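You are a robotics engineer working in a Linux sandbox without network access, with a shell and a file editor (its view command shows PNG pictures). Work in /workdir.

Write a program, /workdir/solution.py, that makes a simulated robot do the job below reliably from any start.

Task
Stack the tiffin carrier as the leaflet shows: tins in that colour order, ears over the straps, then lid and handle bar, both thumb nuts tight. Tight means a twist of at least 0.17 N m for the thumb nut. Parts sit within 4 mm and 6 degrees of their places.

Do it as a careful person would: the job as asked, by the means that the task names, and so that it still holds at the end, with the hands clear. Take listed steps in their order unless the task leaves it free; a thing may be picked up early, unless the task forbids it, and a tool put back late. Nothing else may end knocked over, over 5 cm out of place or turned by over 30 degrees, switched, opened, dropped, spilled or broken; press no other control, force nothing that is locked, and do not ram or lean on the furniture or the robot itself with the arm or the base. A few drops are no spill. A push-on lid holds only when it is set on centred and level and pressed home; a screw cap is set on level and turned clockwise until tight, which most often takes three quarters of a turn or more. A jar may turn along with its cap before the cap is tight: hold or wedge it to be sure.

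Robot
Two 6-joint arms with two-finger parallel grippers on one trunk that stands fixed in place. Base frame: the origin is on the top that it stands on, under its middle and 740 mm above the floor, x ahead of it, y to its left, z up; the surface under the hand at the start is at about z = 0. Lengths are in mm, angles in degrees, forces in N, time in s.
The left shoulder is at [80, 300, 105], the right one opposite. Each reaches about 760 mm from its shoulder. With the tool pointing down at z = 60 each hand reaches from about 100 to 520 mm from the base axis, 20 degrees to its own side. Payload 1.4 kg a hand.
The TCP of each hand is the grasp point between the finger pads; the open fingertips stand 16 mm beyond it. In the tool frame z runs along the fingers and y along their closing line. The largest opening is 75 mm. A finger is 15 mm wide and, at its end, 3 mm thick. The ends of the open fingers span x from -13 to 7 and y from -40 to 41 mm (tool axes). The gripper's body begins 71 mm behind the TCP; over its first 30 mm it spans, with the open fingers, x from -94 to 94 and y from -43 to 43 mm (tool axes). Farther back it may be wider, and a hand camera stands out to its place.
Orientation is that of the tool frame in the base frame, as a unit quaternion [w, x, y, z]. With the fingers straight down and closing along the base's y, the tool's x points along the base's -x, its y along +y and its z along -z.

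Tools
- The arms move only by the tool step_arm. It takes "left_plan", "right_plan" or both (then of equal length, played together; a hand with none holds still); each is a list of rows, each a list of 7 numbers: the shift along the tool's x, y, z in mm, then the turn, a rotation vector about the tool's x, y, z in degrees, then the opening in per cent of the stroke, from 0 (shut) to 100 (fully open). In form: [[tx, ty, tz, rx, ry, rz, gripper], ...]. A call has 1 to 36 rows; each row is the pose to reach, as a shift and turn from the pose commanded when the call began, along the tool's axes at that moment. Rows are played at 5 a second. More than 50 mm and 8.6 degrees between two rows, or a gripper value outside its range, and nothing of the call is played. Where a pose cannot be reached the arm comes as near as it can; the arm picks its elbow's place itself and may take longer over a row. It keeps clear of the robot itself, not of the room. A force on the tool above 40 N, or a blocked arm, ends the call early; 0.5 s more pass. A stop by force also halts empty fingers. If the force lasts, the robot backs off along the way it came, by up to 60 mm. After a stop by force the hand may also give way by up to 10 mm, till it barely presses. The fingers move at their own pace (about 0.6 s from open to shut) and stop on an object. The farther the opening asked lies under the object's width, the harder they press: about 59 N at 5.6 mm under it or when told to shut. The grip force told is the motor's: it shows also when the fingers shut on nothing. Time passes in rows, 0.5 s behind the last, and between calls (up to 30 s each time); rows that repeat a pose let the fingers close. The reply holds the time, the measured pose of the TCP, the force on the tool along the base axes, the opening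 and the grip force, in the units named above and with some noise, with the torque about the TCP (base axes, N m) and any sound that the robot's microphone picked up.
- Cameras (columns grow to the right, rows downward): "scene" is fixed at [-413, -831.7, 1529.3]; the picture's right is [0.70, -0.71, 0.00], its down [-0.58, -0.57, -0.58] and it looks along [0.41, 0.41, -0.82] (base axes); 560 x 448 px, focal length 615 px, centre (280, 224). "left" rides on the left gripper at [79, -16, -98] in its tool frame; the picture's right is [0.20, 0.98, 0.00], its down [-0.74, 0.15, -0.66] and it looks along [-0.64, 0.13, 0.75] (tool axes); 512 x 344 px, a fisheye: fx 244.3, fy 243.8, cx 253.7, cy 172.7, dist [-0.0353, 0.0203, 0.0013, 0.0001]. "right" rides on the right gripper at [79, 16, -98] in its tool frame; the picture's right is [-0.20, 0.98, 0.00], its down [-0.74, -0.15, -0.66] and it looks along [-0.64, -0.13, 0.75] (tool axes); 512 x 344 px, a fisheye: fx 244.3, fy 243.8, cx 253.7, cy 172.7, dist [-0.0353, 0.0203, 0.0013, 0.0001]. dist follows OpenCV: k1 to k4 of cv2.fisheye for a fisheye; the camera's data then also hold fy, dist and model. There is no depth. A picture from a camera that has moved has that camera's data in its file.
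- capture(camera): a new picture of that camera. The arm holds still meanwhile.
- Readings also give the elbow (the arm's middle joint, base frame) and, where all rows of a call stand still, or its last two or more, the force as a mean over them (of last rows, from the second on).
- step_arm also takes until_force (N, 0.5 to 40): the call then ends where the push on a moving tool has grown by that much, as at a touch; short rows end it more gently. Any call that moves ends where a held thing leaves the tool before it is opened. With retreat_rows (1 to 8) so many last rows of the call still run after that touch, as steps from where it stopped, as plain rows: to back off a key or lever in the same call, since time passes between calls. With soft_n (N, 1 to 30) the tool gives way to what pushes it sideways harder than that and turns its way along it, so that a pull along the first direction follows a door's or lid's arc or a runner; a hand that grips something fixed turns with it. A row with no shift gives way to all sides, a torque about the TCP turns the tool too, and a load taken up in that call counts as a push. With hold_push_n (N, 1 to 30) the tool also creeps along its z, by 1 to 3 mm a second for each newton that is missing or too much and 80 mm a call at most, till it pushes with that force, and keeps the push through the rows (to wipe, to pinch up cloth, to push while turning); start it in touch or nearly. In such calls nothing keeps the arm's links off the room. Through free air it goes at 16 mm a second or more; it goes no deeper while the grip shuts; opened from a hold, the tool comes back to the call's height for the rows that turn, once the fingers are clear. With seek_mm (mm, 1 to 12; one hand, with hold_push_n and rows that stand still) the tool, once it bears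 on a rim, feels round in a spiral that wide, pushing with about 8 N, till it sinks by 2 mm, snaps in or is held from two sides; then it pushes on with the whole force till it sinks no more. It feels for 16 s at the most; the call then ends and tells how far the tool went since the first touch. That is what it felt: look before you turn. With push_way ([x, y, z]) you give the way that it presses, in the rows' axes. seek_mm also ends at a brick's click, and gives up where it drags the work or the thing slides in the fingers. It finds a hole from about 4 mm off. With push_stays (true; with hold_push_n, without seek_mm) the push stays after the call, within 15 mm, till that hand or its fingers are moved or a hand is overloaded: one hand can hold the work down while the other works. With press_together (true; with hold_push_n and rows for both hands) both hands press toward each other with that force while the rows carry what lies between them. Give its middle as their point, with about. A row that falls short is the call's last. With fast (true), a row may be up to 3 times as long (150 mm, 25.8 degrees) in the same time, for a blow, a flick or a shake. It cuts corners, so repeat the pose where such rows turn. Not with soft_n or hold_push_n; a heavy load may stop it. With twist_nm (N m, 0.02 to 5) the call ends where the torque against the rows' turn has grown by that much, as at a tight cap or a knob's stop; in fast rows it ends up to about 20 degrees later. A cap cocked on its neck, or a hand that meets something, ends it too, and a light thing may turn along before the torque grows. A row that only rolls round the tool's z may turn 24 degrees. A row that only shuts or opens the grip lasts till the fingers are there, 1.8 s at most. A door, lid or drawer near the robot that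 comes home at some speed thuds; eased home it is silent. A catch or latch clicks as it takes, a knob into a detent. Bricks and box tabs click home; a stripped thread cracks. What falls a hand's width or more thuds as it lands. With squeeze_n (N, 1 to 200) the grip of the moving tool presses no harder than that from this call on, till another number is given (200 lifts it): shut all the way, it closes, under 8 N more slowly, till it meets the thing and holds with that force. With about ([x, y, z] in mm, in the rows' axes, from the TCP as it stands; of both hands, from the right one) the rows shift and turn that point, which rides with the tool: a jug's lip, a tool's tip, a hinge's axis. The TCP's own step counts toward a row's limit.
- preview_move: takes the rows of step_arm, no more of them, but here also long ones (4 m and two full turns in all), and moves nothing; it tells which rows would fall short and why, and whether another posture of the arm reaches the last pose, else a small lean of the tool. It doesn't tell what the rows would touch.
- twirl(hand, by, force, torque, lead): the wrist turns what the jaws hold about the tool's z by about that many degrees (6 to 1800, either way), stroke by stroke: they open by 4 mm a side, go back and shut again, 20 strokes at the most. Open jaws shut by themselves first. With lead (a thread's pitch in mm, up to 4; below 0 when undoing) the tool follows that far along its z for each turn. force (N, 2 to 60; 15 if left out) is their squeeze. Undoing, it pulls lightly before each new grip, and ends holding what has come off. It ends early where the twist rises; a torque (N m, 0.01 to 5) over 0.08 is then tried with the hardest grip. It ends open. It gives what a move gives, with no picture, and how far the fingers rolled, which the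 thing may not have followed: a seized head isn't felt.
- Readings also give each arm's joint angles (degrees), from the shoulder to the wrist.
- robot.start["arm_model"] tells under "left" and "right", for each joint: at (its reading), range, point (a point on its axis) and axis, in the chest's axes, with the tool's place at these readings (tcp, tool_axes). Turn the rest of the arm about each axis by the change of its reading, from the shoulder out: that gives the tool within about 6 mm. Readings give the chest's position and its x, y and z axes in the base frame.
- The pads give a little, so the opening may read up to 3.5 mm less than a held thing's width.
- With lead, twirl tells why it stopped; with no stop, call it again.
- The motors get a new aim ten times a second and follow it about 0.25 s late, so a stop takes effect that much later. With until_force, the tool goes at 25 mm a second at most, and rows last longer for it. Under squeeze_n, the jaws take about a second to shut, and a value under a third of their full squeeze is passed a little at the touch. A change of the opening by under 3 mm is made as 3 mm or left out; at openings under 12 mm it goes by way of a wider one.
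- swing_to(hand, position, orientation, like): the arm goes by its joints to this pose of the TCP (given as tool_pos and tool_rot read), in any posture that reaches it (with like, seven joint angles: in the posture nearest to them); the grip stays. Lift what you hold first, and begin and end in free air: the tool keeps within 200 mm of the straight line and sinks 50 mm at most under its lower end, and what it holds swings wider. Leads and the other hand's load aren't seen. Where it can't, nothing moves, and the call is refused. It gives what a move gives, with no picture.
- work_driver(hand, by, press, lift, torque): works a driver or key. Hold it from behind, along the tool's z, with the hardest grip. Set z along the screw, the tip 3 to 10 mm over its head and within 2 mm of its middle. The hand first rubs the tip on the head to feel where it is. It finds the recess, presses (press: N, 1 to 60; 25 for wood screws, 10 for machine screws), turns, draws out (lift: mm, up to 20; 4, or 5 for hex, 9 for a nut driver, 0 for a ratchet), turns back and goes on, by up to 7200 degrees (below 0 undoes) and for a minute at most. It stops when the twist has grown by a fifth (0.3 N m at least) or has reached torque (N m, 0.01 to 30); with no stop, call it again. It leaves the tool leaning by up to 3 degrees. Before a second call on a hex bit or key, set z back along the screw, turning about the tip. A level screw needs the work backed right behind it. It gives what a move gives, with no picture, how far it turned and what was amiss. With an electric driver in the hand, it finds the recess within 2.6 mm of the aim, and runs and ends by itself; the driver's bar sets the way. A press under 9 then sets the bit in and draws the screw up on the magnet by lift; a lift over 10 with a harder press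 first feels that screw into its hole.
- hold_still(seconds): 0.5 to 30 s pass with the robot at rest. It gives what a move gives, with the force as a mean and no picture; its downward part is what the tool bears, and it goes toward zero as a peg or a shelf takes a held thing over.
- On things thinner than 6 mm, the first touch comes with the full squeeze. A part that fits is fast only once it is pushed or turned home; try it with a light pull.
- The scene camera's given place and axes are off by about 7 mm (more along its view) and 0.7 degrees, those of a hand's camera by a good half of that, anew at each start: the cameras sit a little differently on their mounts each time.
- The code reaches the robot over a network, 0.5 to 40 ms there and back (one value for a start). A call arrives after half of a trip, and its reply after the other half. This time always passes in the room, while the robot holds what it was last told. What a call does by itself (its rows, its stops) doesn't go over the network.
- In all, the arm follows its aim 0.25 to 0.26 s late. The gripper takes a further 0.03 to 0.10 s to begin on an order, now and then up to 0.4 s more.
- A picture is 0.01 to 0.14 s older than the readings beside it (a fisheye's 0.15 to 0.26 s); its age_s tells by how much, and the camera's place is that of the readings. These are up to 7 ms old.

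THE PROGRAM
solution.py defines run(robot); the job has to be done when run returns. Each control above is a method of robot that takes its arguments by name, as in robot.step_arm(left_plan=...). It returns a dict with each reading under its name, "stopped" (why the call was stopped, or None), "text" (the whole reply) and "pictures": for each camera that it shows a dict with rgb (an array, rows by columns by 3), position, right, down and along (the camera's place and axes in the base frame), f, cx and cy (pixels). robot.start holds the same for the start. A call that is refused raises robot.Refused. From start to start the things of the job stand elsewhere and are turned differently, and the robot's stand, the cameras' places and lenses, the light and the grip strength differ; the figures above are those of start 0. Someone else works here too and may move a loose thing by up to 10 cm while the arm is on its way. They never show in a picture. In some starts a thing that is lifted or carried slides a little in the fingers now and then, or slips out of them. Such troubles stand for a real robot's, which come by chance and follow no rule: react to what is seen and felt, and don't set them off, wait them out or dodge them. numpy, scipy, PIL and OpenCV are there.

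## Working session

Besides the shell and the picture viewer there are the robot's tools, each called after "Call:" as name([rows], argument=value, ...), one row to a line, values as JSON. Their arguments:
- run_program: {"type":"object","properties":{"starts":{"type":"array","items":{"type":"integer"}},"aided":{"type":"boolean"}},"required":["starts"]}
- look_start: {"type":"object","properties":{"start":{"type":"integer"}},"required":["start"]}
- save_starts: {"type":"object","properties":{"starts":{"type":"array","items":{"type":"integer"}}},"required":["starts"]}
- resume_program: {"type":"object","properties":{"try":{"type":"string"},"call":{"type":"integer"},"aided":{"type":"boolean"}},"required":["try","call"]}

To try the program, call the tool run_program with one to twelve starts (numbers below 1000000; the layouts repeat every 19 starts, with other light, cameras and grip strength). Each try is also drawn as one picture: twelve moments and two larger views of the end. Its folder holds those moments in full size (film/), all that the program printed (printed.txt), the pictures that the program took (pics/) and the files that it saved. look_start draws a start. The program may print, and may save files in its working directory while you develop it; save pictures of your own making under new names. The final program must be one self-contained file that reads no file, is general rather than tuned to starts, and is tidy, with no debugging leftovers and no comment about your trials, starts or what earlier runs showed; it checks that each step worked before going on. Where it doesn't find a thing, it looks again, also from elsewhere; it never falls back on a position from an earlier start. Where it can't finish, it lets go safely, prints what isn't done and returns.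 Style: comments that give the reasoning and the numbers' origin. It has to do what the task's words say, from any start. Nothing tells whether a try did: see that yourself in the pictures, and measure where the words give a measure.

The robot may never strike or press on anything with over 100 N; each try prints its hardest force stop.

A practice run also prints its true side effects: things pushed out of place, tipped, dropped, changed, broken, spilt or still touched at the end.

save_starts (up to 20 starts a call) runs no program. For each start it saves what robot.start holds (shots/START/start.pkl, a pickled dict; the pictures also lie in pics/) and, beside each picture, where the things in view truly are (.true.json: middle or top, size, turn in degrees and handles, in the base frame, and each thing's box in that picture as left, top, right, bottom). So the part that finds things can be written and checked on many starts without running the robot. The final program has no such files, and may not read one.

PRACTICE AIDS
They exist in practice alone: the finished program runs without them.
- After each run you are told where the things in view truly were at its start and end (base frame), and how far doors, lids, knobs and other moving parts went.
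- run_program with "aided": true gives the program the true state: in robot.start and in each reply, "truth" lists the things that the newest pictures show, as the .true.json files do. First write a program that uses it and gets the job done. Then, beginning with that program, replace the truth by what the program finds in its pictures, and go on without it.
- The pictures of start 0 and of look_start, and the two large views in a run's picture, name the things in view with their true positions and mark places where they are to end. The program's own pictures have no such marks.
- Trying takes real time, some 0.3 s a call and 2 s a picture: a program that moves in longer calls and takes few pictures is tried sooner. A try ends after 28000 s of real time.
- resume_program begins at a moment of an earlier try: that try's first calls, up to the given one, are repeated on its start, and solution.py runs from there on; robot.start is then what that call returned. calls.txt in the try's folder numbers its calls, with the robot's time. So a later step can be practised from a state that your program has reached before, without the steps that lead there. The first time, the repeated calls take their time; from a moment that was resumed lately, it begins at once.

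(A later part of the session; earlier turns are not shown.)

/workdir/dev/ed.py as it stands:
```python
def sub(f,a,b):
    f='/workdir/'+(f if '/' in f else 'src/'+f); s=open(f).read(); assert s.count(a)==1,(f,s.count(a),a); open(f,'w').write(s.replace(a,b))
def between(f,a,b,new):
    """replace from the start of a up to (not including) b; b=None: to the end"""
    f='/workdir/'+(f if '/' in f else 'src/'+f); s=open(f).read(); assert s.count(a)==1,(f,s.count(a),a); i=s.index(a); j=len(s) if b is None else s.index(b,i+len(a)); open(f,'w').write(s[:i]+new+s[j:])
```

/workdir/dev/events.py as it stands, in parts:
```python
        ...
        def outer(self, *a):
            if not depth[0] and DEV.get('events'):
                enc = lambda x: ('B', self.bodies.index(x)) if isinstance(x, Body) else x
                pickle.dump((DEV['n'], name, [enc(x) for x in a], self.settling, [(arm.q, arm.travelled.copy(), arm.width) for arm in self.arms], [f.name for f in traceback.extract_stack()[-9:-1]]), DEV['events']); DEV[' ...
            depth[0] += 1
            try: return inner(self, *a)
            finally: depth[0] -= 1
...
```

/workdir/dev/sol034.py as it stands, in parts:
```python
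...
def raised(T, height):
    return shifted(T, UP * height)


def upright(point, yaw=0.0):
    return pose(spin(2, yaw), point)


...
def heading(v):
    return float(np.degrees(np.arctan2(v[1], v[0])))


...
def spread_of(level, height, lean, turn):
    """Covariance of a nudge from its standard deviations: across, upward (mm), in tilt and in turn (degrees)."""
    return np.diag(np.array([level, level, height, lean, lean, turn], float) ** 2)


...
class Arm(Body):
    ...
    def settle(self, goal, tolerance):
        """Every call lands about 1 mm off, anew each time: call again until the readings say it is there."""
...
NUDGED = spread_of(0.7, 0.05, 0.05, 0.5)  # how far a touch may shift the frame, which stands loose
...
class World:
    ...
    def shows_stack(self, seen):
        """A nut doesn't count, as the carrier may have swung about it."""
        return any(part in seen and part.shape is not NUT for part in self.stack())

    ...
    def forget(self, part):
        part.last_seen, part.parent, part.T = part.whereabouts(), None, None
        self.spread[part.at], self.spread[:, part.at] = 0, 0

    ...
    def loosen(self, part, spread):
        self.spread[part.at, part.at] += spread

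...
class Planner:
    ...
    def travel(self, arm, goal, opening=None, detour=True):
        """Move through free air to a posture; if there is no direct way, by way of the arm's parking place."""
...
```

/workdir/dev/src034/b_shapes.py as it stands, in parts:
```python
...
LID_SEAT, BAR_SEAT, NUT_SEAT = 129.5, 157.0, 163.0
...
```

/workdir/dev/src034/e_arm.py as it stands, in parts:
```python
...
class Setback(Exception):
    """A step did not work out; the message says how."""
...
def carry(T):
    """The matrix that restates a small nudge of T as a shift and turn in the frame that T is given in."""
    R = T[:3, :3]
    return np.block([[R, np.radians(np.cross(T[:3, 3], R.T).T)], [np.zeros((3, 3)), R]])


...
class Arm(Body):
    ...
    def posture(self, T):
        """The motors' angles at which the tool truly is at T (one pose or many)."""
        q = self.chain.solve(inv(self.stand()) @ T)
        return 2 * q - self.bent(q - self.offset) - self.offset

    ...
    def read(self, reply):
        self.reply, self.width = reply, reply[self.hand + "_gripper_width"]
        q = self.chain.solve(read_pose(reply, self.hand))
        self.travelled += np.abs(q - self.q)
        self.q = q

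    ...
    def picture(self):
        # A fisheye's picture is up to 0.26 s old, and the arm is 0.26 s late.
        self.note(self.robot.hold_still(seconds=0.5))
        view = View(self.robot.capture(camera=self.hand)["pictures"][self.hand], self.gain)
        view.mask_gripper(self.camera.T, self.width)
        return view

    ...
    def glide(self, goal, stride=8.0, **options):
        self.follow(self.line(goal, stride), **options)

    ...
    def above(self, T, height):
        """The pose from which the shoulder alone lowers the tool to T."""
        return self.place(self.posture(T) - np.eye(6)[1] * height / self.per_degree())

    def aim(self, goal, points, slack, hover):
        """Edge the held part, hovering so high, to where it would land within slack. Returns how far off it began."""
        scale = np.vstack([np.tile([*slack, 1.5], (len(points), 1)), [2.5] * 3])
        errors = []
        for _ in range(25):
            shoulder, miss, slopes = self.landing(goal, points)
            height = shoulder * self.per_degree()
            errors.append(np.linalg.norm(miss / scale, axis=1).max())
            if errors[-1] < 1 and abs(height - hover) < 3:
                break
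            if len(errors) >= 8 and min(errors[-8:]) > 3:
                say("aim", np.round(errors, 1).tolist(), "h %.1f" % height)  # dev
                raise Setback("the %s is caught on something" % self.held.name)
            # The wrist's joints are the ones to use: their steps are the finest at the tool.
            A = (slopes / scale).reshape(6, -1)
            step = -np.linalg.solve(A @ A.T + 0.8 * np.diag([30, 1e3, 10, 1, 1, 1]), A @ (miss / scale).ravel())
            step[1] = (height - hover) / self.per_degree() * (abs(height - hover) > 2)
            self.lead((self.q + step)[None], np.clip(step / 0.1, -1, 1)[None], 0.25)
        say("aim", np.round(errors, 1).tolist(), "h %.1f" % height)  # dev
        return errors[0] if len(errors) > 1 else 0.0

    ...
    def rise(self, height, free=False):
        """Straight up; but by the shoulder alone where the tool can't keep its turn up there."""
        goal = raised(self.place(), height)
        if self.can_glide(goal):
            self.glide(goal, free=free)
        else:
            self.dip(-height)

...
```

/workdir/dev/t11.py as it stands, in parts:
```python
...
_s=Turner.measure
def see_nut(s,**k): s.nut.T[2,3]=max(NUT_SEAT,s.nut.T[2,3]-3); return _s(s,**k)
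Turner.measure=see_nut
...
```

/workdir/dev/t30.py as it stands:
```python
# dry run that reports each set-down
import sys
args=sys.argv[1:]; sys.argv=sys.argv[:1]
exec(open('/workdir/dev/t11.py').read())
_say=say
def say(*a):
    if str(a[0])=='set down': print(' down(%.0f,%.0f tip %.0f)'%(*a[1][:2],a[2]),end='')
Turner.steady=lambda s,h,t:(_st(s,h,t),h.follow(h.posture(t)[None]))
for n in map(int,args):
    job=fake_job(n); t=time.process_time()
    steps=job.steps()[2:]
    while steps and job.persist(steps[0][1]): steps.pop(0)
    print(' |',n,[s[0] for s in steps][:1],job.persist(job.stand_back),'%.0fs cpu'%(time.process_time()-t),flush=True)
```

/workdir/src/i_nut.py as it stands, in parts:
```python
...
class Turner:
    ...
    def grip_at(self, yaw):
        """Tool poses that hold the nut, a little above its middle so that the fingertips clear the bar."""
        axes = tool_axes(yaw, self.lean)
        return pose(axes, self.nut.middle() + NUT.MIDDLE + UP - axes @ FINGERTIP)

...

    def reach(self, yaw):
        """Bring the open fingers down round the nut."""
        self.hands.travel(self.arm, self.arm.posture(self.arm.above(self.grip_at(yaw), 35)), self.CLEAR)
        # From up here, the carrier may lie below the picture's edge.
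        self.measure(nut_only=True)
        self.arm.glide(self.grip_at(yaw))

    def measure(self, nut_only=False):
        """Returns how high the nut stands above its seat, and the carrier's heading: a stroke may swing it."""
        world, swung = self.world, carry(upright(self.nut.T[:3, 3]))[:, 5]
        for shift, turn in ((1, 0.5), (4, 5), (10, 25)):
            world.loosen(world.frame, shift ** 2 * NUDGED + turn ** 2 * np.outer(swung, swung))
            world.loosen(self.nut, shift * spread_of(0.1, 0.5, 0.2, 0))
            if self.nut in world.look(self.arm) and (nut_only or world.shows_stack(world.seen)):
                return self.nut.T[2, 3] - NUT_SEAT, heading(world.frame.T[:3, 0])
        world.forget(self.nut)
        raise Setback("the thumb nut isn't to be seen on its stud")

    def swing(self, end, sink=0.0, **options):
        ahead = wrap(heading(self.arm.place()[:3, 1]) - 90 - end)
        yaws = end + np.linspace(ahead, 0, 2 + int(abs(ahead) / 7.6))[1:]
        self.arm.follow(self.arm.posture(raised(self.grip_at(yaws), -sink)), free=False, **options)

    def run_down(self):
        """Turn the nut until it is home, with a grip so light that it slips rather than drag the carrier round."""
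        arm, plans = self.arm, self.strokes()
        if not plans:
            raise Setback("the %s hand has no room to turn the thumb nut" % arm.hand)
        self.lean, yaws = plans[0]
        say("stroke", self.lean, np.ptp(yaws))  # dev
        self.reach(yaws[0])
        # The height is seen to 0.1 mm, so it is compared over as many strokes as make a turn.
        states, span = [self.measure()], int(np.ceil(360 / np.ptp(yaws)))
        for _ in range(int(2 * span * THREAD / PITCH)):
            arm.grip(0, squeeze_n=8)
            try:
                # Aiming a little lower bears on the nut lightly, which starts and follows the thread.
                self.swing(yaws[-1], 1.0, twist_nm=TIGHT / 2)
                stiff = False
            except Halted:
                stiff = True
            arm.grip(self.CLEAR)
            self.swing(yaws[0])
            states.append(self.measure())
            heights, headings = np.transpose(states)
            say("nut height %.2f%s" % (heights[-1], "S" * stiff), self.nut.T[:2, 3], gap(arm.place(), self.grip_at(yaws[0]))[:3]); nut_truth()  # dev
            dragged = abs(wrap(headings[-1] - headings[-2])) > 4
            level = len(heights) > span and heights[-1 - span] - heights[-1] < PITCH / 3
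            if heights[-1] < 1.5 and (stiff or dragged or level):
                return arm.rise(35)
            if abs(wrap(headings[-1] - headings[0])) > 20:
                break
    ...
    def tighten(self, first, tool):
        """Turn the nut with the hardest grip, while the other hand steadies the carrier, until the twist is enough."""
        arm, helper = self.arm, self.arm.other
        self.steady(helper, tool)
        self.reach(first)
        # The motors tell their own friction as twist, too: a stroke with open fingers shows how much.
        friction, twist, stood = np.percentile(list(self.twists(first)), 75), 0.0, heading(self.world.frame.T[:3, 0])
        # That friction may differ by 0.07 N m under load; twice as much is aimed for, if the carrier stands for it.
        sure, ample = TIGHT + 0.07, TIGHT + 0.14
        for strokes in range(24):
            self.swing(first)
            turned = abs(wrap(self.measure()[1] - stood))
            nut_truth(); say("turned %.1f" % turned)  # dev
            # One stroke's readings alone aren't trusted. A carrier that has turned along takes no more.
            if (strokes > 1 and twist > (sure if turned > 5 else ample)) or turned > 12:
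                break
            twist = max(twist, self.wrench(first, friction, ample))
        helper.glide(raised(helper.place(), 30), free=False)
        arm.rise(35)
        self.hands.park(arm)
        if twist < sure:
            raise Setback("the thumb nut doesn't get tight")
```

```bash
cd /workdir && export OMP_NUM_THREADS=1 OPENBLAS_NUM_THREADS=1 && python3 - <<'E'
exec(open('dev/ed.py').read())
sub('e_arm.py','if len(errors) >= 8 and min(errors[-8:]) > 3:','if len(errors) >= 12 and min(errors[-12:]) > 3:')
between('i_nut.py','    def reach(self, yaw):','    def swing(self','''    def reach(self, yaw):
        """Bring the open fingers down round the nut. Returns whether more of the carrier showed from above."""
        self.hands.travel(self.arm, self.arm.posture(self.arm.above(self.grip_at(yaw), 35)), self.CLEAR)
        shown = self.look(nut_only=True)
        self.arm.glide(self.grip_at(yaw))
        return shown

    def look(self, nut_only=False):
        """Find the nut anew. Returns whether more of the carrier showed, which a stroke may swing about the nut."""
        world, swung, found = self.world, carry(upright(self.nut.T[:3, 3]))[:, 5], False
        for shift, turn in ((1, 0.5), (4, 5), (10, 25)):
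            world.loosen(world.frame, shift ** 2 * NUDGED + turn ** 2 * np.outer(swung, swung))
            world.loosen(self.nut, shift * spread_of(0.1, 0.5, 0.2, 0))
            found |= self.nut in world.look(self.arm)
            if found and (nut_only or world.shows_stack(world.seen)):
                break
        if not found:
            world.forget(self.nut)
            raise Setback("the thumb nut isn't to be seen on its stud")
        return world.shows_stack(world.seen)

    def measure(self, yaw):
        """With the open fingers round the nut: how high it stands above its seat, and the carrier's heading."""
        if not self.look():
            # From so near, too little of the carrier may be in the picture.
            self.arm.rise(20)
            if not self.reach(yaw):
                raise Setback("the carrier isn't where it was")
        return self.nut.T[2, 3] - NUT_SEAT, heading(self.world.frame.T[:3, 0])

''')
sub('i_nut.py','states, span = [self.measure()]','states, span = [self.measure(yaws[0])]')
sub('i_nut.py','states.append(self.measure())','states.append(self.measure(yaws[0]))')
sub('i_nut.py','self.measure()[1]','self.measure(first)[1]')
sub('dev/t11.py','def see_nut(s,**k): s.nut.T[2,3]=max(NUT_SEAT,s.nut.T[2,3]-3); return _s(s,**k)','def see_nut(s,*a): s.nut.T[2,3]=max(NUT_SEAT,s.nut.T[2,3]-3); return _s(s,*a)')
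E
python3 dev/t30.py 2; ls runs/034_start116/ck; echo "/workdir/runs/034_start116/ck/300.pkl 1" > dev/resume.txt; dev/build.sh dev/events.py dev/truthcmp.py dev/y2.py; sed -n 75,352p src/b_shapes.py
```

```text
 down(240,159 tip 0) down(240,159 tip -0) | 2 [] True 25s cpu
108.pkl
165.pkl
218.pkl
249.pkl
300.pkl
41.pkl
45.pkl
576.pkl
765.pkl
851.pkl
920.pkl
923.pkl
2593 solution.py


def line(a, b, outward, kind, count):
    a, b = np.array(a, float), np.array(b, float)
    share = (np.arange(count) + 1.0) / (count + 1)
    return edges(a + share[:, None] * (b - a), unit(b - a), outward, kind)


def ring(radius, z, kind, count, x=0.0):
    a = (np.arange(count) + 0.5) * 2 * np.pi / count
    out = np.stack([np.cos(a), np.sin(a), 0 * a], -1)
    return edges(out * radius + [x, 0, z], out[:, [1, 0, 2]] * [-1, 1, 0], out, kind)


def oblong(x0, x1, half_y, z, kind, counts, way=1):
    """The four sides of a level rectangle; counts are for the sides at x0, at x1 and along x."""
    out = np.sign(x1 - x0) * way
    return np.vstack([line([x0, -half_y, z], [x0, half_y, z], [-out, 0, 0], kind, counts[0]),
                      line([x1, -half_y, z], [x1, half_y, z], [out, 0, 0], kind, counts[1])]
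                     + [line([x0, s * half_y, z], [x1, s * half_y, z], [0, s * way, 0], kind, counts[2])
                        for s in BOTH])


def flanks(core, radius, eye):
    """Both outlines, as seen from eye, of a round rod or wire whose middle runs along core."""
    out = unit(np.cross(core[:, 3:6], core[:, :3] - eye))
    # Blur keeps the two edges of a thin line about a pixel (0.004 rad) from its middle.
    radius = np.maximum(radius, 0.004 * np.linalg.norm(core[:, :3] - eye, axis=1, keepdims=True))
    return np.vstack([edges(core[:, :3] + s * radius * out, core[:, 3:6], s * out, core[:, 9]) for s in BOTH])


def brim(radius, z, round_off, kind, count, eye):
    """The outline, as seen from eye, of a round plate whose edge is rounded off."""
    core = ring(radius - round_off, z, kind, count)
    both = flanks(core, round_off, eye)
    return both[(both[:, 6:9] * np.tile(core[:, 6:9], (2, 1))).sum(1) > 0]


def sides(radius, z0, z1, kind, count, eye, x=0.0):
    """The two upright outlines of a cylinder as seen from eye."""
    foot = np.array([x, 0.0, 0.0])
    turn = np.degrees(np.arccos(radius / max(apart(eye, foot), radius)))
    ways = [flat(heading(eye - foot) + s * turn) for s in BOTH]
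    return np.vstack([line(foot + radius * w + z0 * UP, foot + radius * w + z1 * UP, w, kind, count) for w in ways])


def facing(rows, eye):
    """Which samples of a ring lie on the side of its cylinder that eye sees."""
    return ((eye - rows[:, :3]) * rows[:, 6:9]).sum(1) > 0


# The parts. Their axes: z up from the middle of the underside, x through the straps, ears or holes.
# All sizes (mm) were measured by fitting these edges to close pictures of the parts.

SPAN = 68.5  # from the carrier's middle to each strap
BOARD = 8.0  # the thickness of the boards that the parts are laid out on
# Heights of the parts' undersides in the finished carrier. Each tin's foot sinks 4 mm into the rim below it.
TIN_SEATS = [8.5, 49.4, 90.3]
LID_SEAT, BAR_SEAT, NUT_SEAT = 129.5, 157.0, 163.0
THREAD, PITCH = 5.0, 0.8  # a nut drops onto its M5 stud until it is this far above its seat


class Shape:
    """A kind of part: `outline` is the level figure it is searched by, `edges` are what it is measured by."""
    round = False     # it looks the same at any turn
    bold = False      # its outline is unmistakable
    grounded = False  # it stands upright on the table itself
    sight = 560.0     # it is measured from up to this far
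    close = 200, 290  # and best from this far
    room = 90.0       # two of a kind can't stand nearer to each other than this
    plenty = 40       # so many telling edge samples have to be in view for a find or a miss to count
    enough = 0.6      # the share of them that a right fit finds
    width = None      # how thick it is where the fingers take it
    outline, solids, balls = None, (), None

    def edges(self, eye):
        raise NotImplementedError

    def groups(self, rows):
        """Sets of edge samples, each of which has to be found for a fit to be right."""
        return [rows[:, 9] != ANY]

    def likely(self, view, sighting):
        """Whether a match of the edges also has the part's colours: much else here is round, too."""
        return True

    def swatches(self, eye):
        """Sets of points whose colours matter."""
        return []


class Frame(Shape):
    grounded, sight, plenty, enough = True, 470.0, 110, 0.52
    DISC, DISC_Z, DISC_EDGE = 62.8, 6.8, 0.5
    TAB_X, TAB_Y, TAB_Z = 76.5, 9.2, 7.0
    STRAP_X, STRAP_Y, STRAP_TOP = 2.4, 6.9, 156.6
    STUD, STUD_TOP = 2.4, 173.0

    def __init__(self):
        self.outline = ring(self.DISC, self.DISC_Z, STEEL, 32)
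        self.solids = [drum(self.DISC - 1, 0, self.DISC_Z - 0.5)]
        for x in (-SPAN, SPAN):
            self.solids += [block(x - self.STRAP_X, x + self.STRAP_X, self.STRAP_Y, 0, self.STRAP_TOP),
                            drum(self.STUD, self.STRAP_TOP - 1, self.STUD_TOP, x)]

    def edges(self, eye):
        rows = [brim(self.DISC, self.DISC_Z, self.DISC_EDGE, STEEL, 60, eye)]
        for s in BOTH:
            x = s * SPAN
            # The steel mirrors its surroundings, so only that level faces are lighter than upright ones is sure.
            top = oblong(x - self.STRAP_X, x + self.STRAP_X, self.STRAP_Y, self.STRAP_TOP, ANY, (4, 4, 1))
            top[facing(top, eye), 9] = LIGHT
            rows += [oblong(s * self.DISC, s * self.TAB_X, self.TAB_Y, self.TAB_Z, STEEL, (0, 3, 2)), top,
                     sides(self.STUD, self.STRAP_TOP, self.STUD_TOP, ANY, 8, eye, x)]
            tip = brim(self.STUD, self.STUD_TOP - 0.9, 0.9, ANY, 10, eye - [x, 0, 0]) + np.eye(10)[0] * x
            rows += [tip[(eye - tip[:, :3])[:, :2] @ (eye[:2] - [x, 0]) > apart(eye, [x, 0, 0]) ** 2]]
            rows += [line([x + dx, y, 10], [x + dx, y, 162], [dx, y, 0], ANY, 16)
                     for dx in (-self.STRAP_X, self.STRAP_X) for y in (-self.STRAP_Y, self.STRAP_Y)]
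        return np.vstack(rows)

    def groups(self, rows):
        high = rows[:, 2] > 10
        return [~high] + [high & (rows[:, 0] * s > 0) for s in BOTH]

    def likely(self, view, sighting):
        grey = most(traits(view.patch(sighting.T, ring(50, self.DISC_Z, ANY, 24)))[:, STEEL] > -0.2)
        # A tin's white inside is much like the disc, but has a dark rim all round.
        rim = ring(self.DISC + 2.9, self.DISC_Z, DARK, 40)
        uv, normal = view.lay(rim, sighting.T)
        rimmed = most((view.rate(rim, uv, normal, 1.3) > 0.3)[view.shows(uv)])
        return grey and not rimmed and self.groups(sighting.rows)[0].sum() > 40


class Tin(Shape):
    bold, plenty = True, 100
    RIM, RIM_Z, WIRE = 58.5, 43.65, 1.3
    WALL, WALL_FOOT = 59.9, 3.9
    EAR_X, EAR_Y, EAR_FOOT, EAR_TOP = 74.9, 10.9, 27.2, 36.8
    SLOT_X, SLOT_Y = 3.45, 8.0
    width = 2 * WIRE

    def __init__(self):
        inner = ring(self.RIM - self.WIRE, self.RIM_Z, LIGHT, 32)
        self.outline = np.vstack([inner, ring(self.RIM + self.WIRE, self.RIM_Z, DARK, 32)[::2]])
        self.solids = [drum(self.WALL - 1, 0, self.RIM_Z - 2)]
        self.solids += [block(s * self.RIM, s * self.EAR_X, self.EAR_Y, self.EAR_FOOT, self.EAR_TOP) for s in BOTH]
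        self.balls = np.vstack([beads(ring(49, z, ANY, 16)[:, :3], 12) for z in (12, 34)]
                               + [beads([[0, 0, 40]], 40), beads([[s * 67, 0, 32] for s in BOTH], 12)])

    def edges(self, eye):
        foot = ring(self.WALL, self.WALL_FOOT, ANY, 80)
        foot = foot[facing(foot, eye)]
        foot[:, 6:9] = -UP
        rows = [flanks(ring(self.RIM, self.RIM_Z, DARK, 60), self.WIRE, eye), sides(self.WALL, 16, 42, ANY, 6, eye), foot]
        for s in BOTH:
            near, far = s * (SPAN - self.SLOT_X), s * (SPAN + self.SLOT_X)
            rows += [oblong(s * 60, s * self.EAR_X, self.EAR_Y, self.EAR_TOP, STEEL, (0, 5, 4)),
                     oblong(near, far, self.SLOT_Y, self.EAR_TOP, LIGHT, (3, 3, 2), -1),
                     oblong(s * 60, s * self.EAR_X, self.EAR_Y, self.EAR_FOOT, ANY, (0, 3, 2))]
            rows += [line([s * self.EAR_X, y, self.EAR_FOOT], [s * self.EAR_X, y, self.EAR_TOP], [s, y, 0], ANY, 3)
                     for y in (-self.EAR_Y, self.EAR_Y)]
        return np.vstack(rows)

    def ears(self, sighting):
        """By how many edge samples the ears bear a sighting out. At a wrong turn, under 45 % of them are found."""
        return (sighting.found[np.abs(sighting.rows[:, 0]) > self.WALL + 1] - 0.45).sum() if sighting.count else -np.inf

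    def swatches(self, eye):
        # The outer wall between its white pattern and its ears, where it faces the camera.
        rows = ring(self.WALL, 24, ANY, 40)
        return [rows[(unit(eye - rows[:, :3]) * rows[:, 6:9]).sum(1) > 0.3, :3]]


class Lid(Shape):
    round = bold = True
    EDGE, EDGE_Z = 60.0, 8.0
    KNOB, KNOB_FOOT, KNOB_TOP = 9.5, 15.0, 27.0
    SHOULDER = np.array([40.0, 0.0, 11.5])  # a point on its dome
    width = 2 * KNOB

    def __init__(self):
        self.outline = ring(self.EDGE, self.EDGE_Z, GREEN, 32)
        self.solids = [drum(self.EDGE - 1, 0, self.EDGE_Z - 0.5), drum(30, 0, 12),
                       drum(self.KNOB - 1, 0, self.KNOB_TOP)]
        self.balls = np.vstack([beads(ring(radius, 8, ANY, count)[:, :3], 8) for radius, count in ((53, 24), (30, 12))])

    def edges(self, eye):
        return np.vstack([ring(self.EDGE, self.EDGE_Z, GREEN, 60), ring(self.KNOB - 0.5, self.KNOB_TOP, LIGHT, 12),
                          sides(self.KNOB, self.KNOB_FOOT, self.KNOB_TOP, BRASS, 2, eye)])

    def likely(self, view, sighting):
        return most(traits(view.patch(sighting.T, ring(45, 11, ANY, 24)))[:, GREEN] > 0.06)


class Bar(Shape):
    END, SIDE, TOP, HOLE = 79.9, 8.9, 6.0, 2.9
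    GRIP, GRIP_X, GRIP_Z = 7.3, 17.7, 36.3
    POST, POST_X = 2.8, 24.0
    width = 2 * GRIP

    def __init__(self):
        self.outline = oblong(-self.END, self.END, self.SIDE, self.TOP, STEEL, (2, 2, 10))
        self.solids = [block(-self.END, self.END, self.SIDE, 0, self.TOP),
                       Solid([0, 0, self.GRIP_Z], [self.GRIP, self.GRIP, self.GRIP_X], True, spin(1, 90))]
        self.solids += [drum(self.POST, 0, self.GRIP_Z + 2, s * self.POST_X) for s in BOTH]
        self.balls = beads([[x, 0, 10] for x in np.linspace(-72, 72, 13)], 10)

    def edges(self, eye):
        core = line([-self.GRIP_X, 0, self.GRIP_Z], [self.GRIP_X, 0, self.GRIP_Z], UP, DARK, 6)
        rows = [oblong(-self.END, self.END, self.SIDE, self.TOP, STEEL, (5, 5, 20)), flanks(core, self.GRIP, eye)]
        for s in BOTH:
            rows += [ring(self.HOLE, self.TOP, DARK, 8, s * SPAN), sides(self.POST, 6, 28, ANY, 3, eye, s * self.POST_X)]
        return np.vstack(rows)

    def likely(self, view, sighting):
        # Its long sides alone would also fit when it is slid along itself.
        return most(sighting.found[np.abs(sighting.rows[:, 6]) > 0.8])


class Nut(Shape):
    round, sight, close, room, plenty, enough = True, 380.0, (130, 190), 15.0, 34, 0.72
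    RIM, FOOT, TOP, BORE, HUB = 12.25, 4.3, 14.0, 2.4, 5.6
    MIDDLE = (FOOT + TOP) / 2 * UP
    width = 2 * RIM

    def __init__(self):
        self.solids = [drum(self.RIM, self.FOOT, self.TOP), drum(self.HUB, 0, self.FOOT + 1)]
        self.balls = beads(ring(7, 7, ANY, 6)[:, :3], 6)

    def edges(self, eye):
        rows = [sides(self.RIM, self.FOOT, self.TOP, BRASS, 5, eye), sides(self.HUB, 0, self.FOOT, BRASS, 2, eye)]
        for radius, z, way, count in ((self.RIM, self.TOP, 1, 42), (self.RIM, self.FOOT, -1, 42), (self.HUB, 0, -1, 20)):
            rim = ring(radius, z, BRASS, count)
            near, slant = facing(rim, eye), way * unit(eye - z * UP)[2]
            rim[near, 6:9] = way * UP
            # Where two of its own faces meet in the picture, both sides are brass.
            behind = rim[:, :3] + 0.7 * rim[:, 6:9]
            behind = [solid.hides(eye, 2 * behind - eye, 0) for solid in self.solids]
            rim[np.any(behind, axis=0), 9] = ANY
            rows.append(rim)
            if slant > 0.35 and z != self.FOOT:
                rows.append(ring(self.BORE, z, DARK, 10))
        return np.vstack(rows)

    def groups(self, rows):
        return [rows[:, 9] == BRASS, rows[:, 9] == DARK]

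    def likely(self, view, sighting):
        return most(traits(view.patch(sighting.T, ring(7, 9, ANY, 16)))[:, BRASS] > 0.35)


class Leaflet(Shape):
    """An A3 sheet that leans back by 30 degrees. Its origin is under its lower edge's middle, x points into it."""
    grounded, sight = True, 700.0
    SHEET = pose(spin(1, -60), [0, 0, 4.3])  # on the sheet, x runs up it and y to the left
    HIGH, HALF = 301.7, 210.7
    LID_AT, LID = (46.0, -101.0), 34.0  # the green lid in the drawing "from above"
    STACK_AT, BANDS = 103.0, (22.0, 35.5, 48.0)  # the finished carrier, and its tins from the lowest up

    def __init__(self):
        lid = ring(self.LID, 0, GREEN, 20)
        lid[:, :2] += self.LID_AT
        rows = np.vstack([oblong(0, self.HIGH, self.HALF, 0, LIGHT, (20, 12, 12)), lid[np.abs(lid[:, 6]) > 0.3]])
        self.outline = np.c_[apply(self.SHEET, rows[:, :3]), rows[:, 3:6] @ self.SHEET[:3, :3].T,
                             rows[:, 6:9] @ self.SHEET[:3, :3].T, rows[:, 9]]
        self.solids = [block(0, self.HIGH, self.HALF, -6, 0).moved(self.SHEET), block(70, 193, self.HALF, 0, 110)]

    def edges(self, eye):
        return self.outline

    def likely(self, view, sighting):
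        return most(sighting.found[sighting.rows[:, 9] == GREEN])

    def swatches(self, eye):
        return [apply(self.SHEET, [[up, self.STACK_AT + y, 0.5] for y in range(-10, 11, 2)]) for up in self.BANDS]


FRAME, TIN, LID, BAR, NUT, LEAFLET = Frame(), Tin(), Lid(), Bar(), Nut(), Leaflet()
```

Call:
resume_program(try="034_start116", call=300, aided=true)

```text
start 116: the program ran to its end; ended at 746 s after 243 calls; force stops 0; side effects: none; picture: runs/035_start116/film.png
truly, at the start (base frame, mm): tiffin carrier frame middle [343.0, -36.0, 86.0], turned 44.0 degrees; tiffin tin middle [419.0, -298.0, 31.0], turned 91.0 degrees; tiffin tin middle [240.0, 159.0, 31.0], turned 96.0 degrees; tiffin tin middle [429.0, 168.0, 31.0], turned -88.0 degrees; tiffin lid middle [235.0, -243.0, 22.0], turned 78.0 degrees; handle bar middle [350.0, 281.0, 30.0], turned 2.0 degrees; thumb nut middle [451.0, 333.0, 15.0], turned 166.0 degrees; thumb nut middle [311.0, 347.0, 15.0], turned 179.0 degrees; parts board middle [337.0, -257.0, 4.0], turned -92.0 degrees; parts board middle [352.0, 226.0, 4.0], turned -88.0 degrees; face towel middle [451.0, -458.0, 24.0], its own corners [[440.0, -392.0, 18.0], [481.0, -469.0, 3.0], [481.0, -397.0, 22.0], [351.0, -553.0, 4.0]], 24% lying open; tiffin carrier leaflet middle [636.0, -43.0, 133.0], turned -90.0 degrees; gift napkin middle [461.0, -628.0, 18.0], its own corners [[406.0, -704.0, 25.0], [506.0, -669.0, 2.0], [506.0, -670.0, 20.0], [362.0, -624.0, 5.0]], 22% lying open; ribbon spool middle [677.0, -595.0, 15.0], turned 90.0 degrees
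truly, at the end (base frame, mm): tiffin carrier frame middle [343.0, -34.0, 86.0], turned 43.0 degrees; tiffin tin middle [343.0, -35.0, 31.0], turned 43.0 degrees; tiffin tin middle [343.0, -34.0, 72.0], turned 44.0 degrees; tiffin tin middle [344.0, -34.0, 113.0], turned -137.0 degrees; tiffin lid middle [343.0, -35.0, 143.0], turned 67.0 degrees; handle bar middle [343.0, -34.0, 179.0], turned 43.0 degrees; thumb nut middle [451.0, 333.0, 15.0], turned 166.0 degrees; thumb nut middle [392.0, 13.0, 170.0], turned 157.0 degrees; face towel middle [451.0, -458.0, 24.0], its own corners [[440.0, -392.0, 18.0], [481.0, -469.0, 3.0], [481.0, -397.0, 22.0], [351.0, -553.0, 4.0]], 24% lying open; parts board middle [352.0, 226.0, 4.0], turned -88.0 degrees; gift napkin middle [461.0, -628.0, 18.0], its own corners [[406.0, -704.0, 25.0], [506.0, -669.0, 2.0], [506.0, -670.0, 20.0], [362.0, -624.0, 5.0]], 22% lying open; parts board middle [337.0, -257.0, 4.0], turned -92.0 degrees
left: []
```

```bash
cd /workdir && grep -a "look r\|nut height" runs/035_start116/dev.txt | tail -32 | cut -c1-150; cat src/d_find.py
```

```text
450 591s look r 0.6 bar6:0.64/45/0 nut7:0.79/61/1 lea5:1.00/20/0 | 
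450 591s nut height 1.76 [68.15 -0.14] [-0.14  0.55 -0.25]
456 605s look r 0.5 bar6:0.62/45/1 nut7:0.86/61/0 lea5:1.00/20/0 | 
456 605s nut height 1.57 [68.11 -0.12] [-0.12  0.17 -0.67]
462 620s look r 0.3 bar6:0.61/44/1 nut7:0.87/61/1 lea5:1.00/20/0 | 
462 620s nut height 1.29 [68.05 -0.12] [ 0.36  0.01 -0.59]
468 633s look r 0.5 nut7:0.71/61/0 lea5:1.00/20/1 | bar6:0.60/43/-1
470 635s look r 0.4 nut7:0.78/61/0 lea5:1.00/20/1 | bar6:0.60/43/-1
472 636s look r 0.5 nut7:0.76/61/0 lea5:1.00/20/0 | bar6:0.60/43/-1
476 640s look r 0.4 lid3:0.93/27/7 bar6:0.79/41/13 nut7:1.00/69/1 lea5:1.00/19/2 | 
477 642s nut height 1.23 [67.99  0.05] [-2.11  0.41 -5.27]
483 657s look r 0.5 nut7:0.73/61/2 lea5:1.00/20/1 | bar6:0.53/45/-1
485 658s look r 0.4 nut7:0.76/61/0 lea5:1.00/20/0 | bar6:0.58/43/-1
487 660s look r 0.5 nut7:0.78/61/0 lea5:1.00/20/0 | bar6:0.58/43/-1
491 664s look r 0.3 lid3:0.90/19/4 bar6:0.81/40/3 nut7:0.98/71/2 lea5:1.00/19/6 | 
492 666s nut height 0.96 [68.07  0.10] [-2.41  0.54 -5.30]
498 679s look r 0.4 nut7:0.84/61/2 lea5:1.00/20/0 | bar6:0.60/45/-1
500 680s look r 0.5 nut7:0.81/61/0 lea5:1.00/20/0 | bar6:0.58/43/-1
502 682s look r 0.5 nut7:0.78/62/0 lea5:1.00/20/0 | bar6:0.60/43/-1
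506 685s look r 0.3 lid3:0.89/26/5 bar6:0.77/41/12 nut7:0.98/69/1 lea5:1.00/19/1 | 
507 687s nut height 0.59 [68.30  0.23] [-0.83 -0.44 -2.49]
513 701s look r 0.3 nut7:0.89/51/2 lea5:1.00/20/0 | bar6:0.60/43/-1
515 703s look r 0.3 nut7:0.94/51/0 lea5:1.00/20/0 | bar6:0.58/43/-1
517 704s look r 0.3 nut7:0.86/54/0 lea5:1.00/20/0 | bar6:0.55/42/-1
521 708s look r 0.4 lid3:0.85/25/1 bar6:0.83/40/11 nut7:1.00/65/3 lea5:1.00/19/4 | 
522 710s nut height 0.07 [68.45  0.57] [-1.01  0.37 -1.68]
528 723s look r 0.5 nut7:0.81/51/2 lea5:1.00/20/0 | bar6:0.60/43/-1
530 725s look r 0.3 bar6:0.61/42/4 nut7:0.87/51/1 lea5:1.00/20/0 | 
530 725s nut height -0.26 [68.36  0.56] [ 1.10  1.17 -0.08]
537 734s look r 0.5 nut7:0.83/51/1 lea5:1.00/20/0 | bar6:0.60/43/-1
539 736s look r 0.5 bar6:0.62/43/1 nut7:0.85/51/0 lea5:1.00/20/0 | 
539 736s nut height -0.18S [68.25  0.50] [ 0.03  0.39 -1.09]


# ---------------------------------------------------------------- finding parts in a picture

class Sighting:
    """A part's pose as fitted to one picture's edges.

    T: the pose; weight: how firmly the edges fix a nudge of it (inverse covariance); pull: the nudge that they
    would still make but for the expectation; count: edge samples in view; share: how many of them were found.
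    """

    def __init__(self, view, shape, T, spread, blockers, reaches=(6, 4, 3, 2, 2), expected=None, lenient=False):
        expected = T if expected is None else expected
        stiffness = np.linalg.inv(spread)
        self.T, self.count, self.share, self.merit = T, 0, 0.0, 0.0
        for reach in reaches:
            rows, uv, normal = in_view(view, shape, self.T, blockers)
            if len(rows) < 10:
                return
            # A lenient fit is for a part that is known to be there, but may have any colour behind it.
            kinds = [(rows[:, 9:].astype(int), 1)] + lenient * [(ANY, 0.6)]
            offset, strength = view.trace(kinds, uv, normal, reach)
            slopes = view.slopes(rows, self.T, normal)
            sure = rows[:, 9] != ANY
            back, step = gap(self.T, expected), np.zeros(6)
            # The band in which edges count narrows from pass to pass, so that strangers drop out.
            for band in np.linspace(reach / 2, max(reach / 5, 0.5), 5):
                # 0.35 px is the scatter of a clear edge about the fitted outline.
                trust = strength * np.where(sure, 1, 0.4) / (1 + ((offset - slopes @ step) / band) ** 2) ** 2 / 0.35 ** 2
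                self.weight = slopes.T @ (slopes * trust[:, None])
                step = np.linalg.solve(self.weight + stiffness, slopes.T @ (trust * offset) + stiffness @ back)
            self.T = self.T @ nudge(step)
        left = offset - slopes @ step
        self.pull = np.linalg.solve(self.weight + 1e-4 * np.eye(6), slopes.T @ (trust * left))
        self.rows, self.found = rows, (np.abs(left) < 0.9) & (strength > 0.2)
        groups = [self.found[group] for group in shape.groups(rows)]
        self.count = sum(map(len, groups))
        # Two samples are allowed each group, so that one of which little shows doesn't decide.
        self.share = min((group.sum() + 2) / (len(group) + 2) for group in groups)
        self.merit = (strength * np.exp(-(left / 0.7) ** 2) * np.where(sure, 1, 0.4)).sum() / np.where(sure, 1, 0.4).sum()

    def align(self, T, shape):
        """Of the turns about the part's own axis that don't change its look, restate it for the one nearest to T."""
        degrees = heading((inv(self.T) @ T)[:3, 0])
        degrees = degrees if shape.round else 180.0 * round(degrees / 180)
        self.T = self.T @ upright(0 * UP, degrees)
        back = carry(upright(0 * UP, -degrees))
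        self.weight, self.pull = back @ self.weight @ back.T, back @ self.pull
        self.rows[:, :3] = self.rows[:, :3] @ back[:3, :3].T


def in_view(view, shape, T, blockers):
    """The edge samples of a part at T that the picture should show, with their pixels and normals."""
    eye = apply(inv(T), view.T[:3, 3])
    rows = shape.edges(eye)
    uv, normal = view.lay(rows, T)
    keep = view.shows(uv)
    if keep.any():
        points = apply(T, rows[:, :3])
        for solid in shape.solids:
            keep &= ~solid.hides(eye, rows[:, :3], -0.3)
        for solid in blockers:
            keep &= ~solid.hides(view.T[:3, 3], points, 0.4)
    return rows[keep], uv[keep], normal[keep]


def best_of(view, rows, poses, width, count=1):
    """The poses at which the picture has most of these edges."""
    score = view.rate(rows, *view.lay(rows, poses), width).sum(-1)
    return poses[np.argsort(-score)[:count]]


def fit_near(view, shape, T, doubt, blockers, lenient=False):
    """The best fit of a part that is at T but for this doubt (a covariance); None if too little of it shows."""
    rows, _, normal = in_view(view, shape, T, blockers)
    telling = rows[np.any(shape.groups(rows), axis=0)]
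    if len(telling) < 18:
        return None
    slopes = view.slopes(rows, T, normal)
    blur = np.sqrt(((slopes @ doubt) * slopes).sum(1).max())
    loose = 4 * doubt + spread_of(1, 0.5, 0.3, 1)
    best = Sighting(view, shape, T, loose, blockers, (8, 6, 4, 3, 2, 2) if blur > 2 else (4, 3, 2, 2), T, lenient)

    def or_better(guesses):
        others = [Sighting(view, shape, guess, loose, blockers, (4, 3, 2, 2), T, lenient) for guess in guesses]
        return max(best, *others, key=lambda sighting: sighting.merit * min(sighting.count, len(telling)))

    if best.share < 0.85 and blur > 1:
        tries = T @ nudge(CHANCE.multivariate_normal(np.zeros(6), 2 * doubt, 2000, check_valid="ignore"))
        best = or_better(best_of(view, telling[::1 + len(telling) // 100], tries, 1.8, 4))
    if lenient and shape is TIN:
        # A grip turns a tin by some degrees. Its rim fits at any turn: only the sides of an ear tell which it is.
        ears = rows[(np.abs(rows[:, 0]) > TIN.WALL + 1) & (np.abs(rows[:, 7]) > 0.9)]
        best = or_better(best_of(view, ears, best.T @ upright(0 * UP, np.arange(-15, 15, 0.25)), 1.5))
    return best if best.count >= 18 else None


def outline_peaks(view, shape, level, middle, span, count):
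    """Scores and places of the best matches of a part's outline, as it lies level with its underside at `level`.

    The picture is redrawn as seen from above, where the outline has the same size everywhere.
    """
    pitch, rows = 1.25, shape.outline
    steps = np.arange(-span - 80, span + 80, pitch)
    spots = np.stack([*np.meshgrid(middle[0] + steps, middle[1] + steps), np.zeros((len(steps),) * 2)], -1)
    spots[..., 2] = level + rows[0, 2]
    uv = view.project(spots).astype(np.float32)
    top = traits(cv2.remap(view.rgb, uv, None, cv2.INTER_LINEAR)).astype(np.float32)
    shown = view.shows(uv)
    slopes = {}
    for kind in set(rows[:, 9].astype(int)):
        smooth = cv2.GaussianBlur(top[..., kind], (0, 0), 0.7)
        dx, dy = (cv2.Sobel(smooth, cv2.CV_32F, *order, scale=1 / 8) for order in ((1, 0), (0, 1)))
        # Any edge that is clearly above the grain (0.012 a pixel) counts alike; only its direction matters.
        scale = shown / (np.hypot(dx, dy) + np.float32(0.012))
        slopes[kind] = dx * scale, dy * scale

    @lru_cache(maxsize=None)
    def answer(kind, angle):
        way = flat(angle).astype(np.float32)
        agree = np.maximum(-(slopes[kind][0] * way[0] + slopes[kind][1] * way[1]), 0) ** 3
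        return np.pad(cv2.dilate(agree, np.ones((5, 5), np.uint8))[::2, ::2], 40)

    size, peaks = (len(steps) + 1) // 2, []
    for yaw in np.arange(0, 180, 4.0) if shape is BAR else [0.0]:
        score = np.zeros((size, size), np.float32)
        for row in rows:
            column, line_ = np.round(spin(2, yaw)[:2] @ row[:3] / pitch / 2).astype(int) + 40
            angle = round((heading(row[6:9]) + yaw) / 22.5) % 16 * 22.5
            score += answer(int(row[9]), angle)[line_:line_ + size, column:column + size]
        score = cv2.blur(score, (2, 2)) / len(rows)
        for at in np.argwhere((score > 0.15) & (score == cv2.dilate(score, np.ones((9, 9), np.uint8)))):
            peaks.append((float(score[tuple(at)]), upright([*spots[tuple(2 * at)][:2] - pitch, level], yaw)))
    return distinct(peaks, count)


def distinct(peaks, count):
    """The best few of scored poses that lie at different places."""
    kept = []
    for score, T in sorted(peaks, key=lambda peak: -peak[0]):
        if len(kept) < count and all(apart(T[:3, 3], other[:3, 3]) > 20 for _, other in kept):
            kept.append((score, T))
    return kept


def spread_of(level, height, lean, turn):
    """Covariance of a nudge from its standard deviations: across, upward (mm), in tilt and in turn (degrees)."""
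    return np.diag(np.array([level, level, height, lean, lean, turn], float) ** 2)


def work_out(view, shape, T, blockers):
    """The sighting that a match of the outline at T leads to, with the part's turn or tilt settled."""
    if shape is NUT:
        return work_out_nut(view, T[:3, 3], blockers)
    if shape not in (TIN, FRAME):
        return Sighting(view, shape, T, spread_of(20, 20, 4, 10), blockers, (10, 8, 6, 4, 3, 2, 2))
    # The round outline first, then the turn at which ears or straps show best. The frame stands on the table.
    height, lean = (20, 4) if shape is TIN else (3, 0.4)
    T = Sighting(view, shape, T, spread_of(20, height, lean, 0.1), blockers, (8, 5, 3)).T
    turns = [T @ upright(0 * UP, yaw) for yaw in np.arange(0, 180, 2.0)]
    rated = [view.rate(*in_view(view, shape, turn, ()), 1.5) for turn in turns]
    best = np.argsort([-(score - 0.3).sum() for score in rated])[:3]
    seen = [Sighting(view, shape, turns[i], spread_of(20, height, lean, 10), blockers, (4, 3, 2, 2)) for i in best]
    if shape is FRAME:
        seen += filter(None, [fit_near(view, shape, turns[best[0]], spread_of(1, 2, 0.4, 2), blockers)])
    return max(seen, key=TIN.ears if shape is TIN else lambda sighting: sighting.merit)


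def brass_peaks(view):
    """Where patches of brass of a nut's size are. Wood has under 0.3 of that trait, brass about 0.55."""
    _, _, stats, middles = cv2.connectedComponentsWithStats((traits(view.rgb)[..., BRASS] > 0.41) * view.free)
    points = view.on_level(middles, 14.0)
    area = stats[:, cv2.CC_STAT_AREA] * (np.linalg.norm(points - view.T[:3, 3], axis=1) / view.focal[0]) ** 2
    # A nut shows 290 square mm from the side and 560 at most.
    return [(1.0, upright(point)) for point in points[(area > 200) & (area < 800)]]


def work_out_nut(view, middle, blockers):
    """A nut may lie any way up: its shadow for each way is laid over the patch, and the best ones are fitted."""
    eye, index = view.T[:3, 3], np.arange(160)
    span = 17 * view.focal[0] / np.linalg.norm(middle - eye)
    uv = view.project(middle) + np.mgrid[-1:1:25j, -1:1:25j].reshape(2, -1).T * span
    behind = view.on_level(uv, -30.0)
    brass = np.clip((traits(view.colours(uv))[:, BRASS] - 0.39) / 0.1, -1, 1)
    # Axes spread evenly over the sphere, by the golden angle.
    axes = spin(2, 137.5 * index) @ spin(1, np.degrees(np.arccos(1 - 2 * index / index[-1])))
    poses = pose(axes, middle - axes @ NUT.MIDDLE)
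    cover = [brass[np.any([solid.moved(T).hides(eye, behind, 0) for solid in NUT.solids], axis=0)].sum() for T in poses]
    guesses = []
    for T in poses[np.argsort(cover)[:-50:-1]]:
        if all(T[:3, 2] @ other[:3, 2] < 0.88 for other in guesses):
            guesses.append(T)
    seen = [Sighting(view, NUT, T, spread_of(3, 3, 20, 0.1), blockers, (4, 3, 2, 2)) for T in guesses[:10]]
    # From the side, a flipped nut looks much the same, but one upside down is unlikely.
    return max(seen, key=lambda sighting: sighting.merit * sighting.share - 0.08 * (tilt(sighting.T) > 105))


def leaflet_peaks(view):
    """The likeliest places of the leaflet, which stands at the back of the table and faces the robot."""
    x, y, yaw = np.mgrid[420:640:10, -400:400:10, -24:25:6].reshape(3, -1)
    poses = upright(np.c_[x, y, 0 * x], yaw)
    poses = poses[view.shows(view.project((poses @ LEAFLET.SHEET @ [*LEAFLET.LID_AT, 0, 1])[:, :3]))]
    return [(1.0, T) for T in best_of(view, LEAFLET.outline[::2], poses, 5, 3)] if len(poses) else []
```

```bash
cd /workdir && python3 - <<'E'
exec(open('dev/ed.py').read())
sub('i_nut.py','''        self.arm.glide(self.grip_at(yaw))
        return shown''','''        self.arm.glide(raised(self.grip_at(yaw), 3))
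        self.arm.settle(self.grip_at(yaw), 2)
        return shown''')
E
for f in $(grep -al "left the tool" runs/*/dev.txt); do echo == $f; grep -a "left the tool\|closed\|CHECKPOINT" $f | grep -a -B1 -A2 "SETBACK.*left the tool" | cut -c1-70; done; grep -l "left the tool" runs/031*/printed.txt; ls -d runs/0{2[5-9],3[0-9]}_* | wc -l
```

```text
== runs/024_start0/dev.txt
478 666s NOTE step_arm {'stopped': 'stopped in row 10 (right hand): th
478 666s SETBACK the right arm stopped (stopped in row 10 (right hand)
492 686s NOTE step_arm {'stopped': 'stopped in row 11 (right hand): th
492 686s SETBACK the right arm stopped (stopped in row 11 (right hand)
512 720s NOTE step_arm {'stopped': 'stopped in row 13 (right hand): th
512 720s SETBACK the right arm stopped (stopped in row 13 (right hand)
532 754s NOTE step_arm {'stopped': 'stopped in row 14 (right hand): th
532 754s SETBACK the right arm stopped (stopped in row 14 (right hand)
575 834s CHECKPOINT 8
597 866s closed thumb nut 23.7 59.3 [-3.66  0.04 -4.04  0.11 -0.03 -0.
== runs/024_start1/dev.txt
595 772s NOTE step_arm {'stopped': 'stopped in row 18 (right hand): th
595 772s SETBACK the right arm stopped (stopped in row 18 (right hand)
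620 817s CHECKPOINT 8
637 848s closed thumb nut 22.0 56.3 [-0.30  0.87  0.40 -0.34  0.14 -0.
== runs/024_start14/dev.txt
710 1046s NOTE step_arm {'stopped': 'stopped in row 11 (right hand): t
710 1046s SETBACK the right arm stopped (stopped in row 11 (right hand
724 1066s NOTE step_arm {'stopped': 'stopped in row 12 (right hand): t
724 1066s SETBACK the right arm stopped (stopped in row 12 (right hand
746 1103s NOTE step_arm {'stopped': 'stopped in row 13 (right hand): t
746 1103s SETBACK the right arm stopped (stopped in row 13 (right hand
760 1122s NOTE step_arm {'stopped': 'stopped in row 7 (right hand): th
760 1122s SETBACK the right arm stopped (stopped in row 7 (right hand)
780 1156s NOTE step_arm {'stopped': 'stopped in row 7 (right hand): th
780 1156s SETBACK the right arm stopped (stopped in row 7 (right hand)
805 1199s CHECKPOINT 9
859 1261s CHECKPOINT 10
== runs/024_start5/dev.txt
437 616s NOTE step_arm {'stopped': 'stopped in row 16 (right hand): th
437 616s SETBACK the right arm stopped (stopped in row 16 (right hand)
451 637s NOTE step_arm {'stopped': 'stopped in row 11 (right hand): th
451 637s SETBACK the right arm stopped (stopped in row 11 (right hand)
465 659s NOTE step_arm {'stopped': 'stopped in row 18 (right hand): th
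465 659s SETBACK the right arm stopped (stopped in row 18 (right hand)
479 678s NOTE step_arm {'stopped': 'stopped in row 6 (right hand): the
479 678s SETBACK the right arm stopped (stopped in row 6 (right hand):
499 712s NOTE step_arm {'stopped': 'stopped in row 13 (right hand): th
499 712s SETBACK the right arm stopped (stopped in row 13 (right hand)
531 770s NOTE step_arm {'stopped': 'stopped in row 7 (right hand): the
531 770s SETBACK the right arm stopped (stopped in row 7 (right hand):
551 805s NOTE step_arm {'stopped': 'stopped in row 14 (right hand): th
551 805s SETBACK the right arm stopped (stopped in row 14 (right hand)
557 815s CHECKPOINT 8
== runs/026_start11/dev.txt
172 225s NOTE step_arm {'stopped': 'stopped in row 5 (right hand): the
172 225s SETBACK the right arm stopped (stopped in row 5 (right hand):
187 245s closed tin 3.8 52.5 [-1.16 -0.60 -0.78  0.13  0.16 -0.11]
234 287s CHECKPOINT 5
== runs/026_start16/dev.txt
1926 1630s NOTE step_arm {'stopped': 'stopped in row 4 (right hand): t
1926 1630s SETBACK the right arm stopped (stopped in row 4 (right hand
1942 1649s closed lid 20.5 57.9 [-1.01  0.12  0.04  0.08  0.00  0.13]
1964 1673s CHECKPOINT 6
== runs/026_start2/dev.txt
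== runs/026_start8/dev.txt
100 161s NOTE step_arm {'stopped': 'stopped in row 5 (right hand): the
100 161s SETBACK the right arm stopped (stopped in row 5 (right hand):
115 180s closed tin 2.8 55.0 [-0.97  0.25 -0.43  0.39  0.06  0.16]
211 271s closed tin 3.6 54.6 [-0.71  1.45 -0.05 -0.30 -0.45 -0.16]
--
397 438s NOTE step_arm {'stopped': 'stopped in row 4 (right hand): the
397 438s SETBACK the right arm stopped (stopped in row 4 (right hand):
413 456s closed tin 3.4 55.3 [ 1.52  1.50  0.40 -0.28  0.09 -0.20]
471 507s CHECKPOINT 3
== runs/027_start16/dev.txt
224 249s NOTE step_arm {'stopped': 'stopped in row 5 (right hand): the
224 249s SETBACK the right arm stopped (stopped in row 5 (right hand):
247 277s closed lid 20.8 58.0 [-0.09 -0.18  0.29  0.11  0.13 -0.02]
276 304s CHECKPOINT 6
== runs/027_start33/dev.txt
== runs/027_start7/dev.txt
== runs/028_start44/dev.txt
179 202s NOTE step_arm {'stopped': 'stopped in row 5 (right hand): the
179 202s SETBACK the right arm stopped (stopped in row 5 (right hand):
194 223s closed tin 3.5 57.3 [-0.35  1.10  0.32  0.24  0.05  0.05]
263 281s CHECKPOINT 5
--
441 473s NOTE step_arm {'stopped': 'stopped in row 6 (right hand): the
441 473s SETBACK the right arm stopped (stopped in row 6 (right hand):
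471 523s closed thumb nut 23.0 56.7 [0.28 0.32 0.00 0.07 0.04 0.00]
644 847s CHECKPOINT 8
== runs/028_start46/dev.txt
== runs/028_start56/dev.txt
60 92s NOTE step_arm {'stopped': 'stopped in row 10 (right hand): the 
60 92s SETBACK the right arm stopped (stopped in row 10 (right hand): 
== runs/030_start72/dev.txt
574 771s NOTE step_arm {'stopped': 'stopped in row 6 (right hand): the
574 771s SETBACK a move of the right arm fell short (stopped in row 6 
603 811s closed thumb nut 23.2 50.9 [ 0.72  0.34  0.02 -0.04  0.13 -0.
622 839s closed thumb nut 23.3 50.6 [ 0.43 -0.75  0.50  0.14  0.13  0.
runs/031_start104/printed.txt
runs/031_start107/printed.txt
77
```

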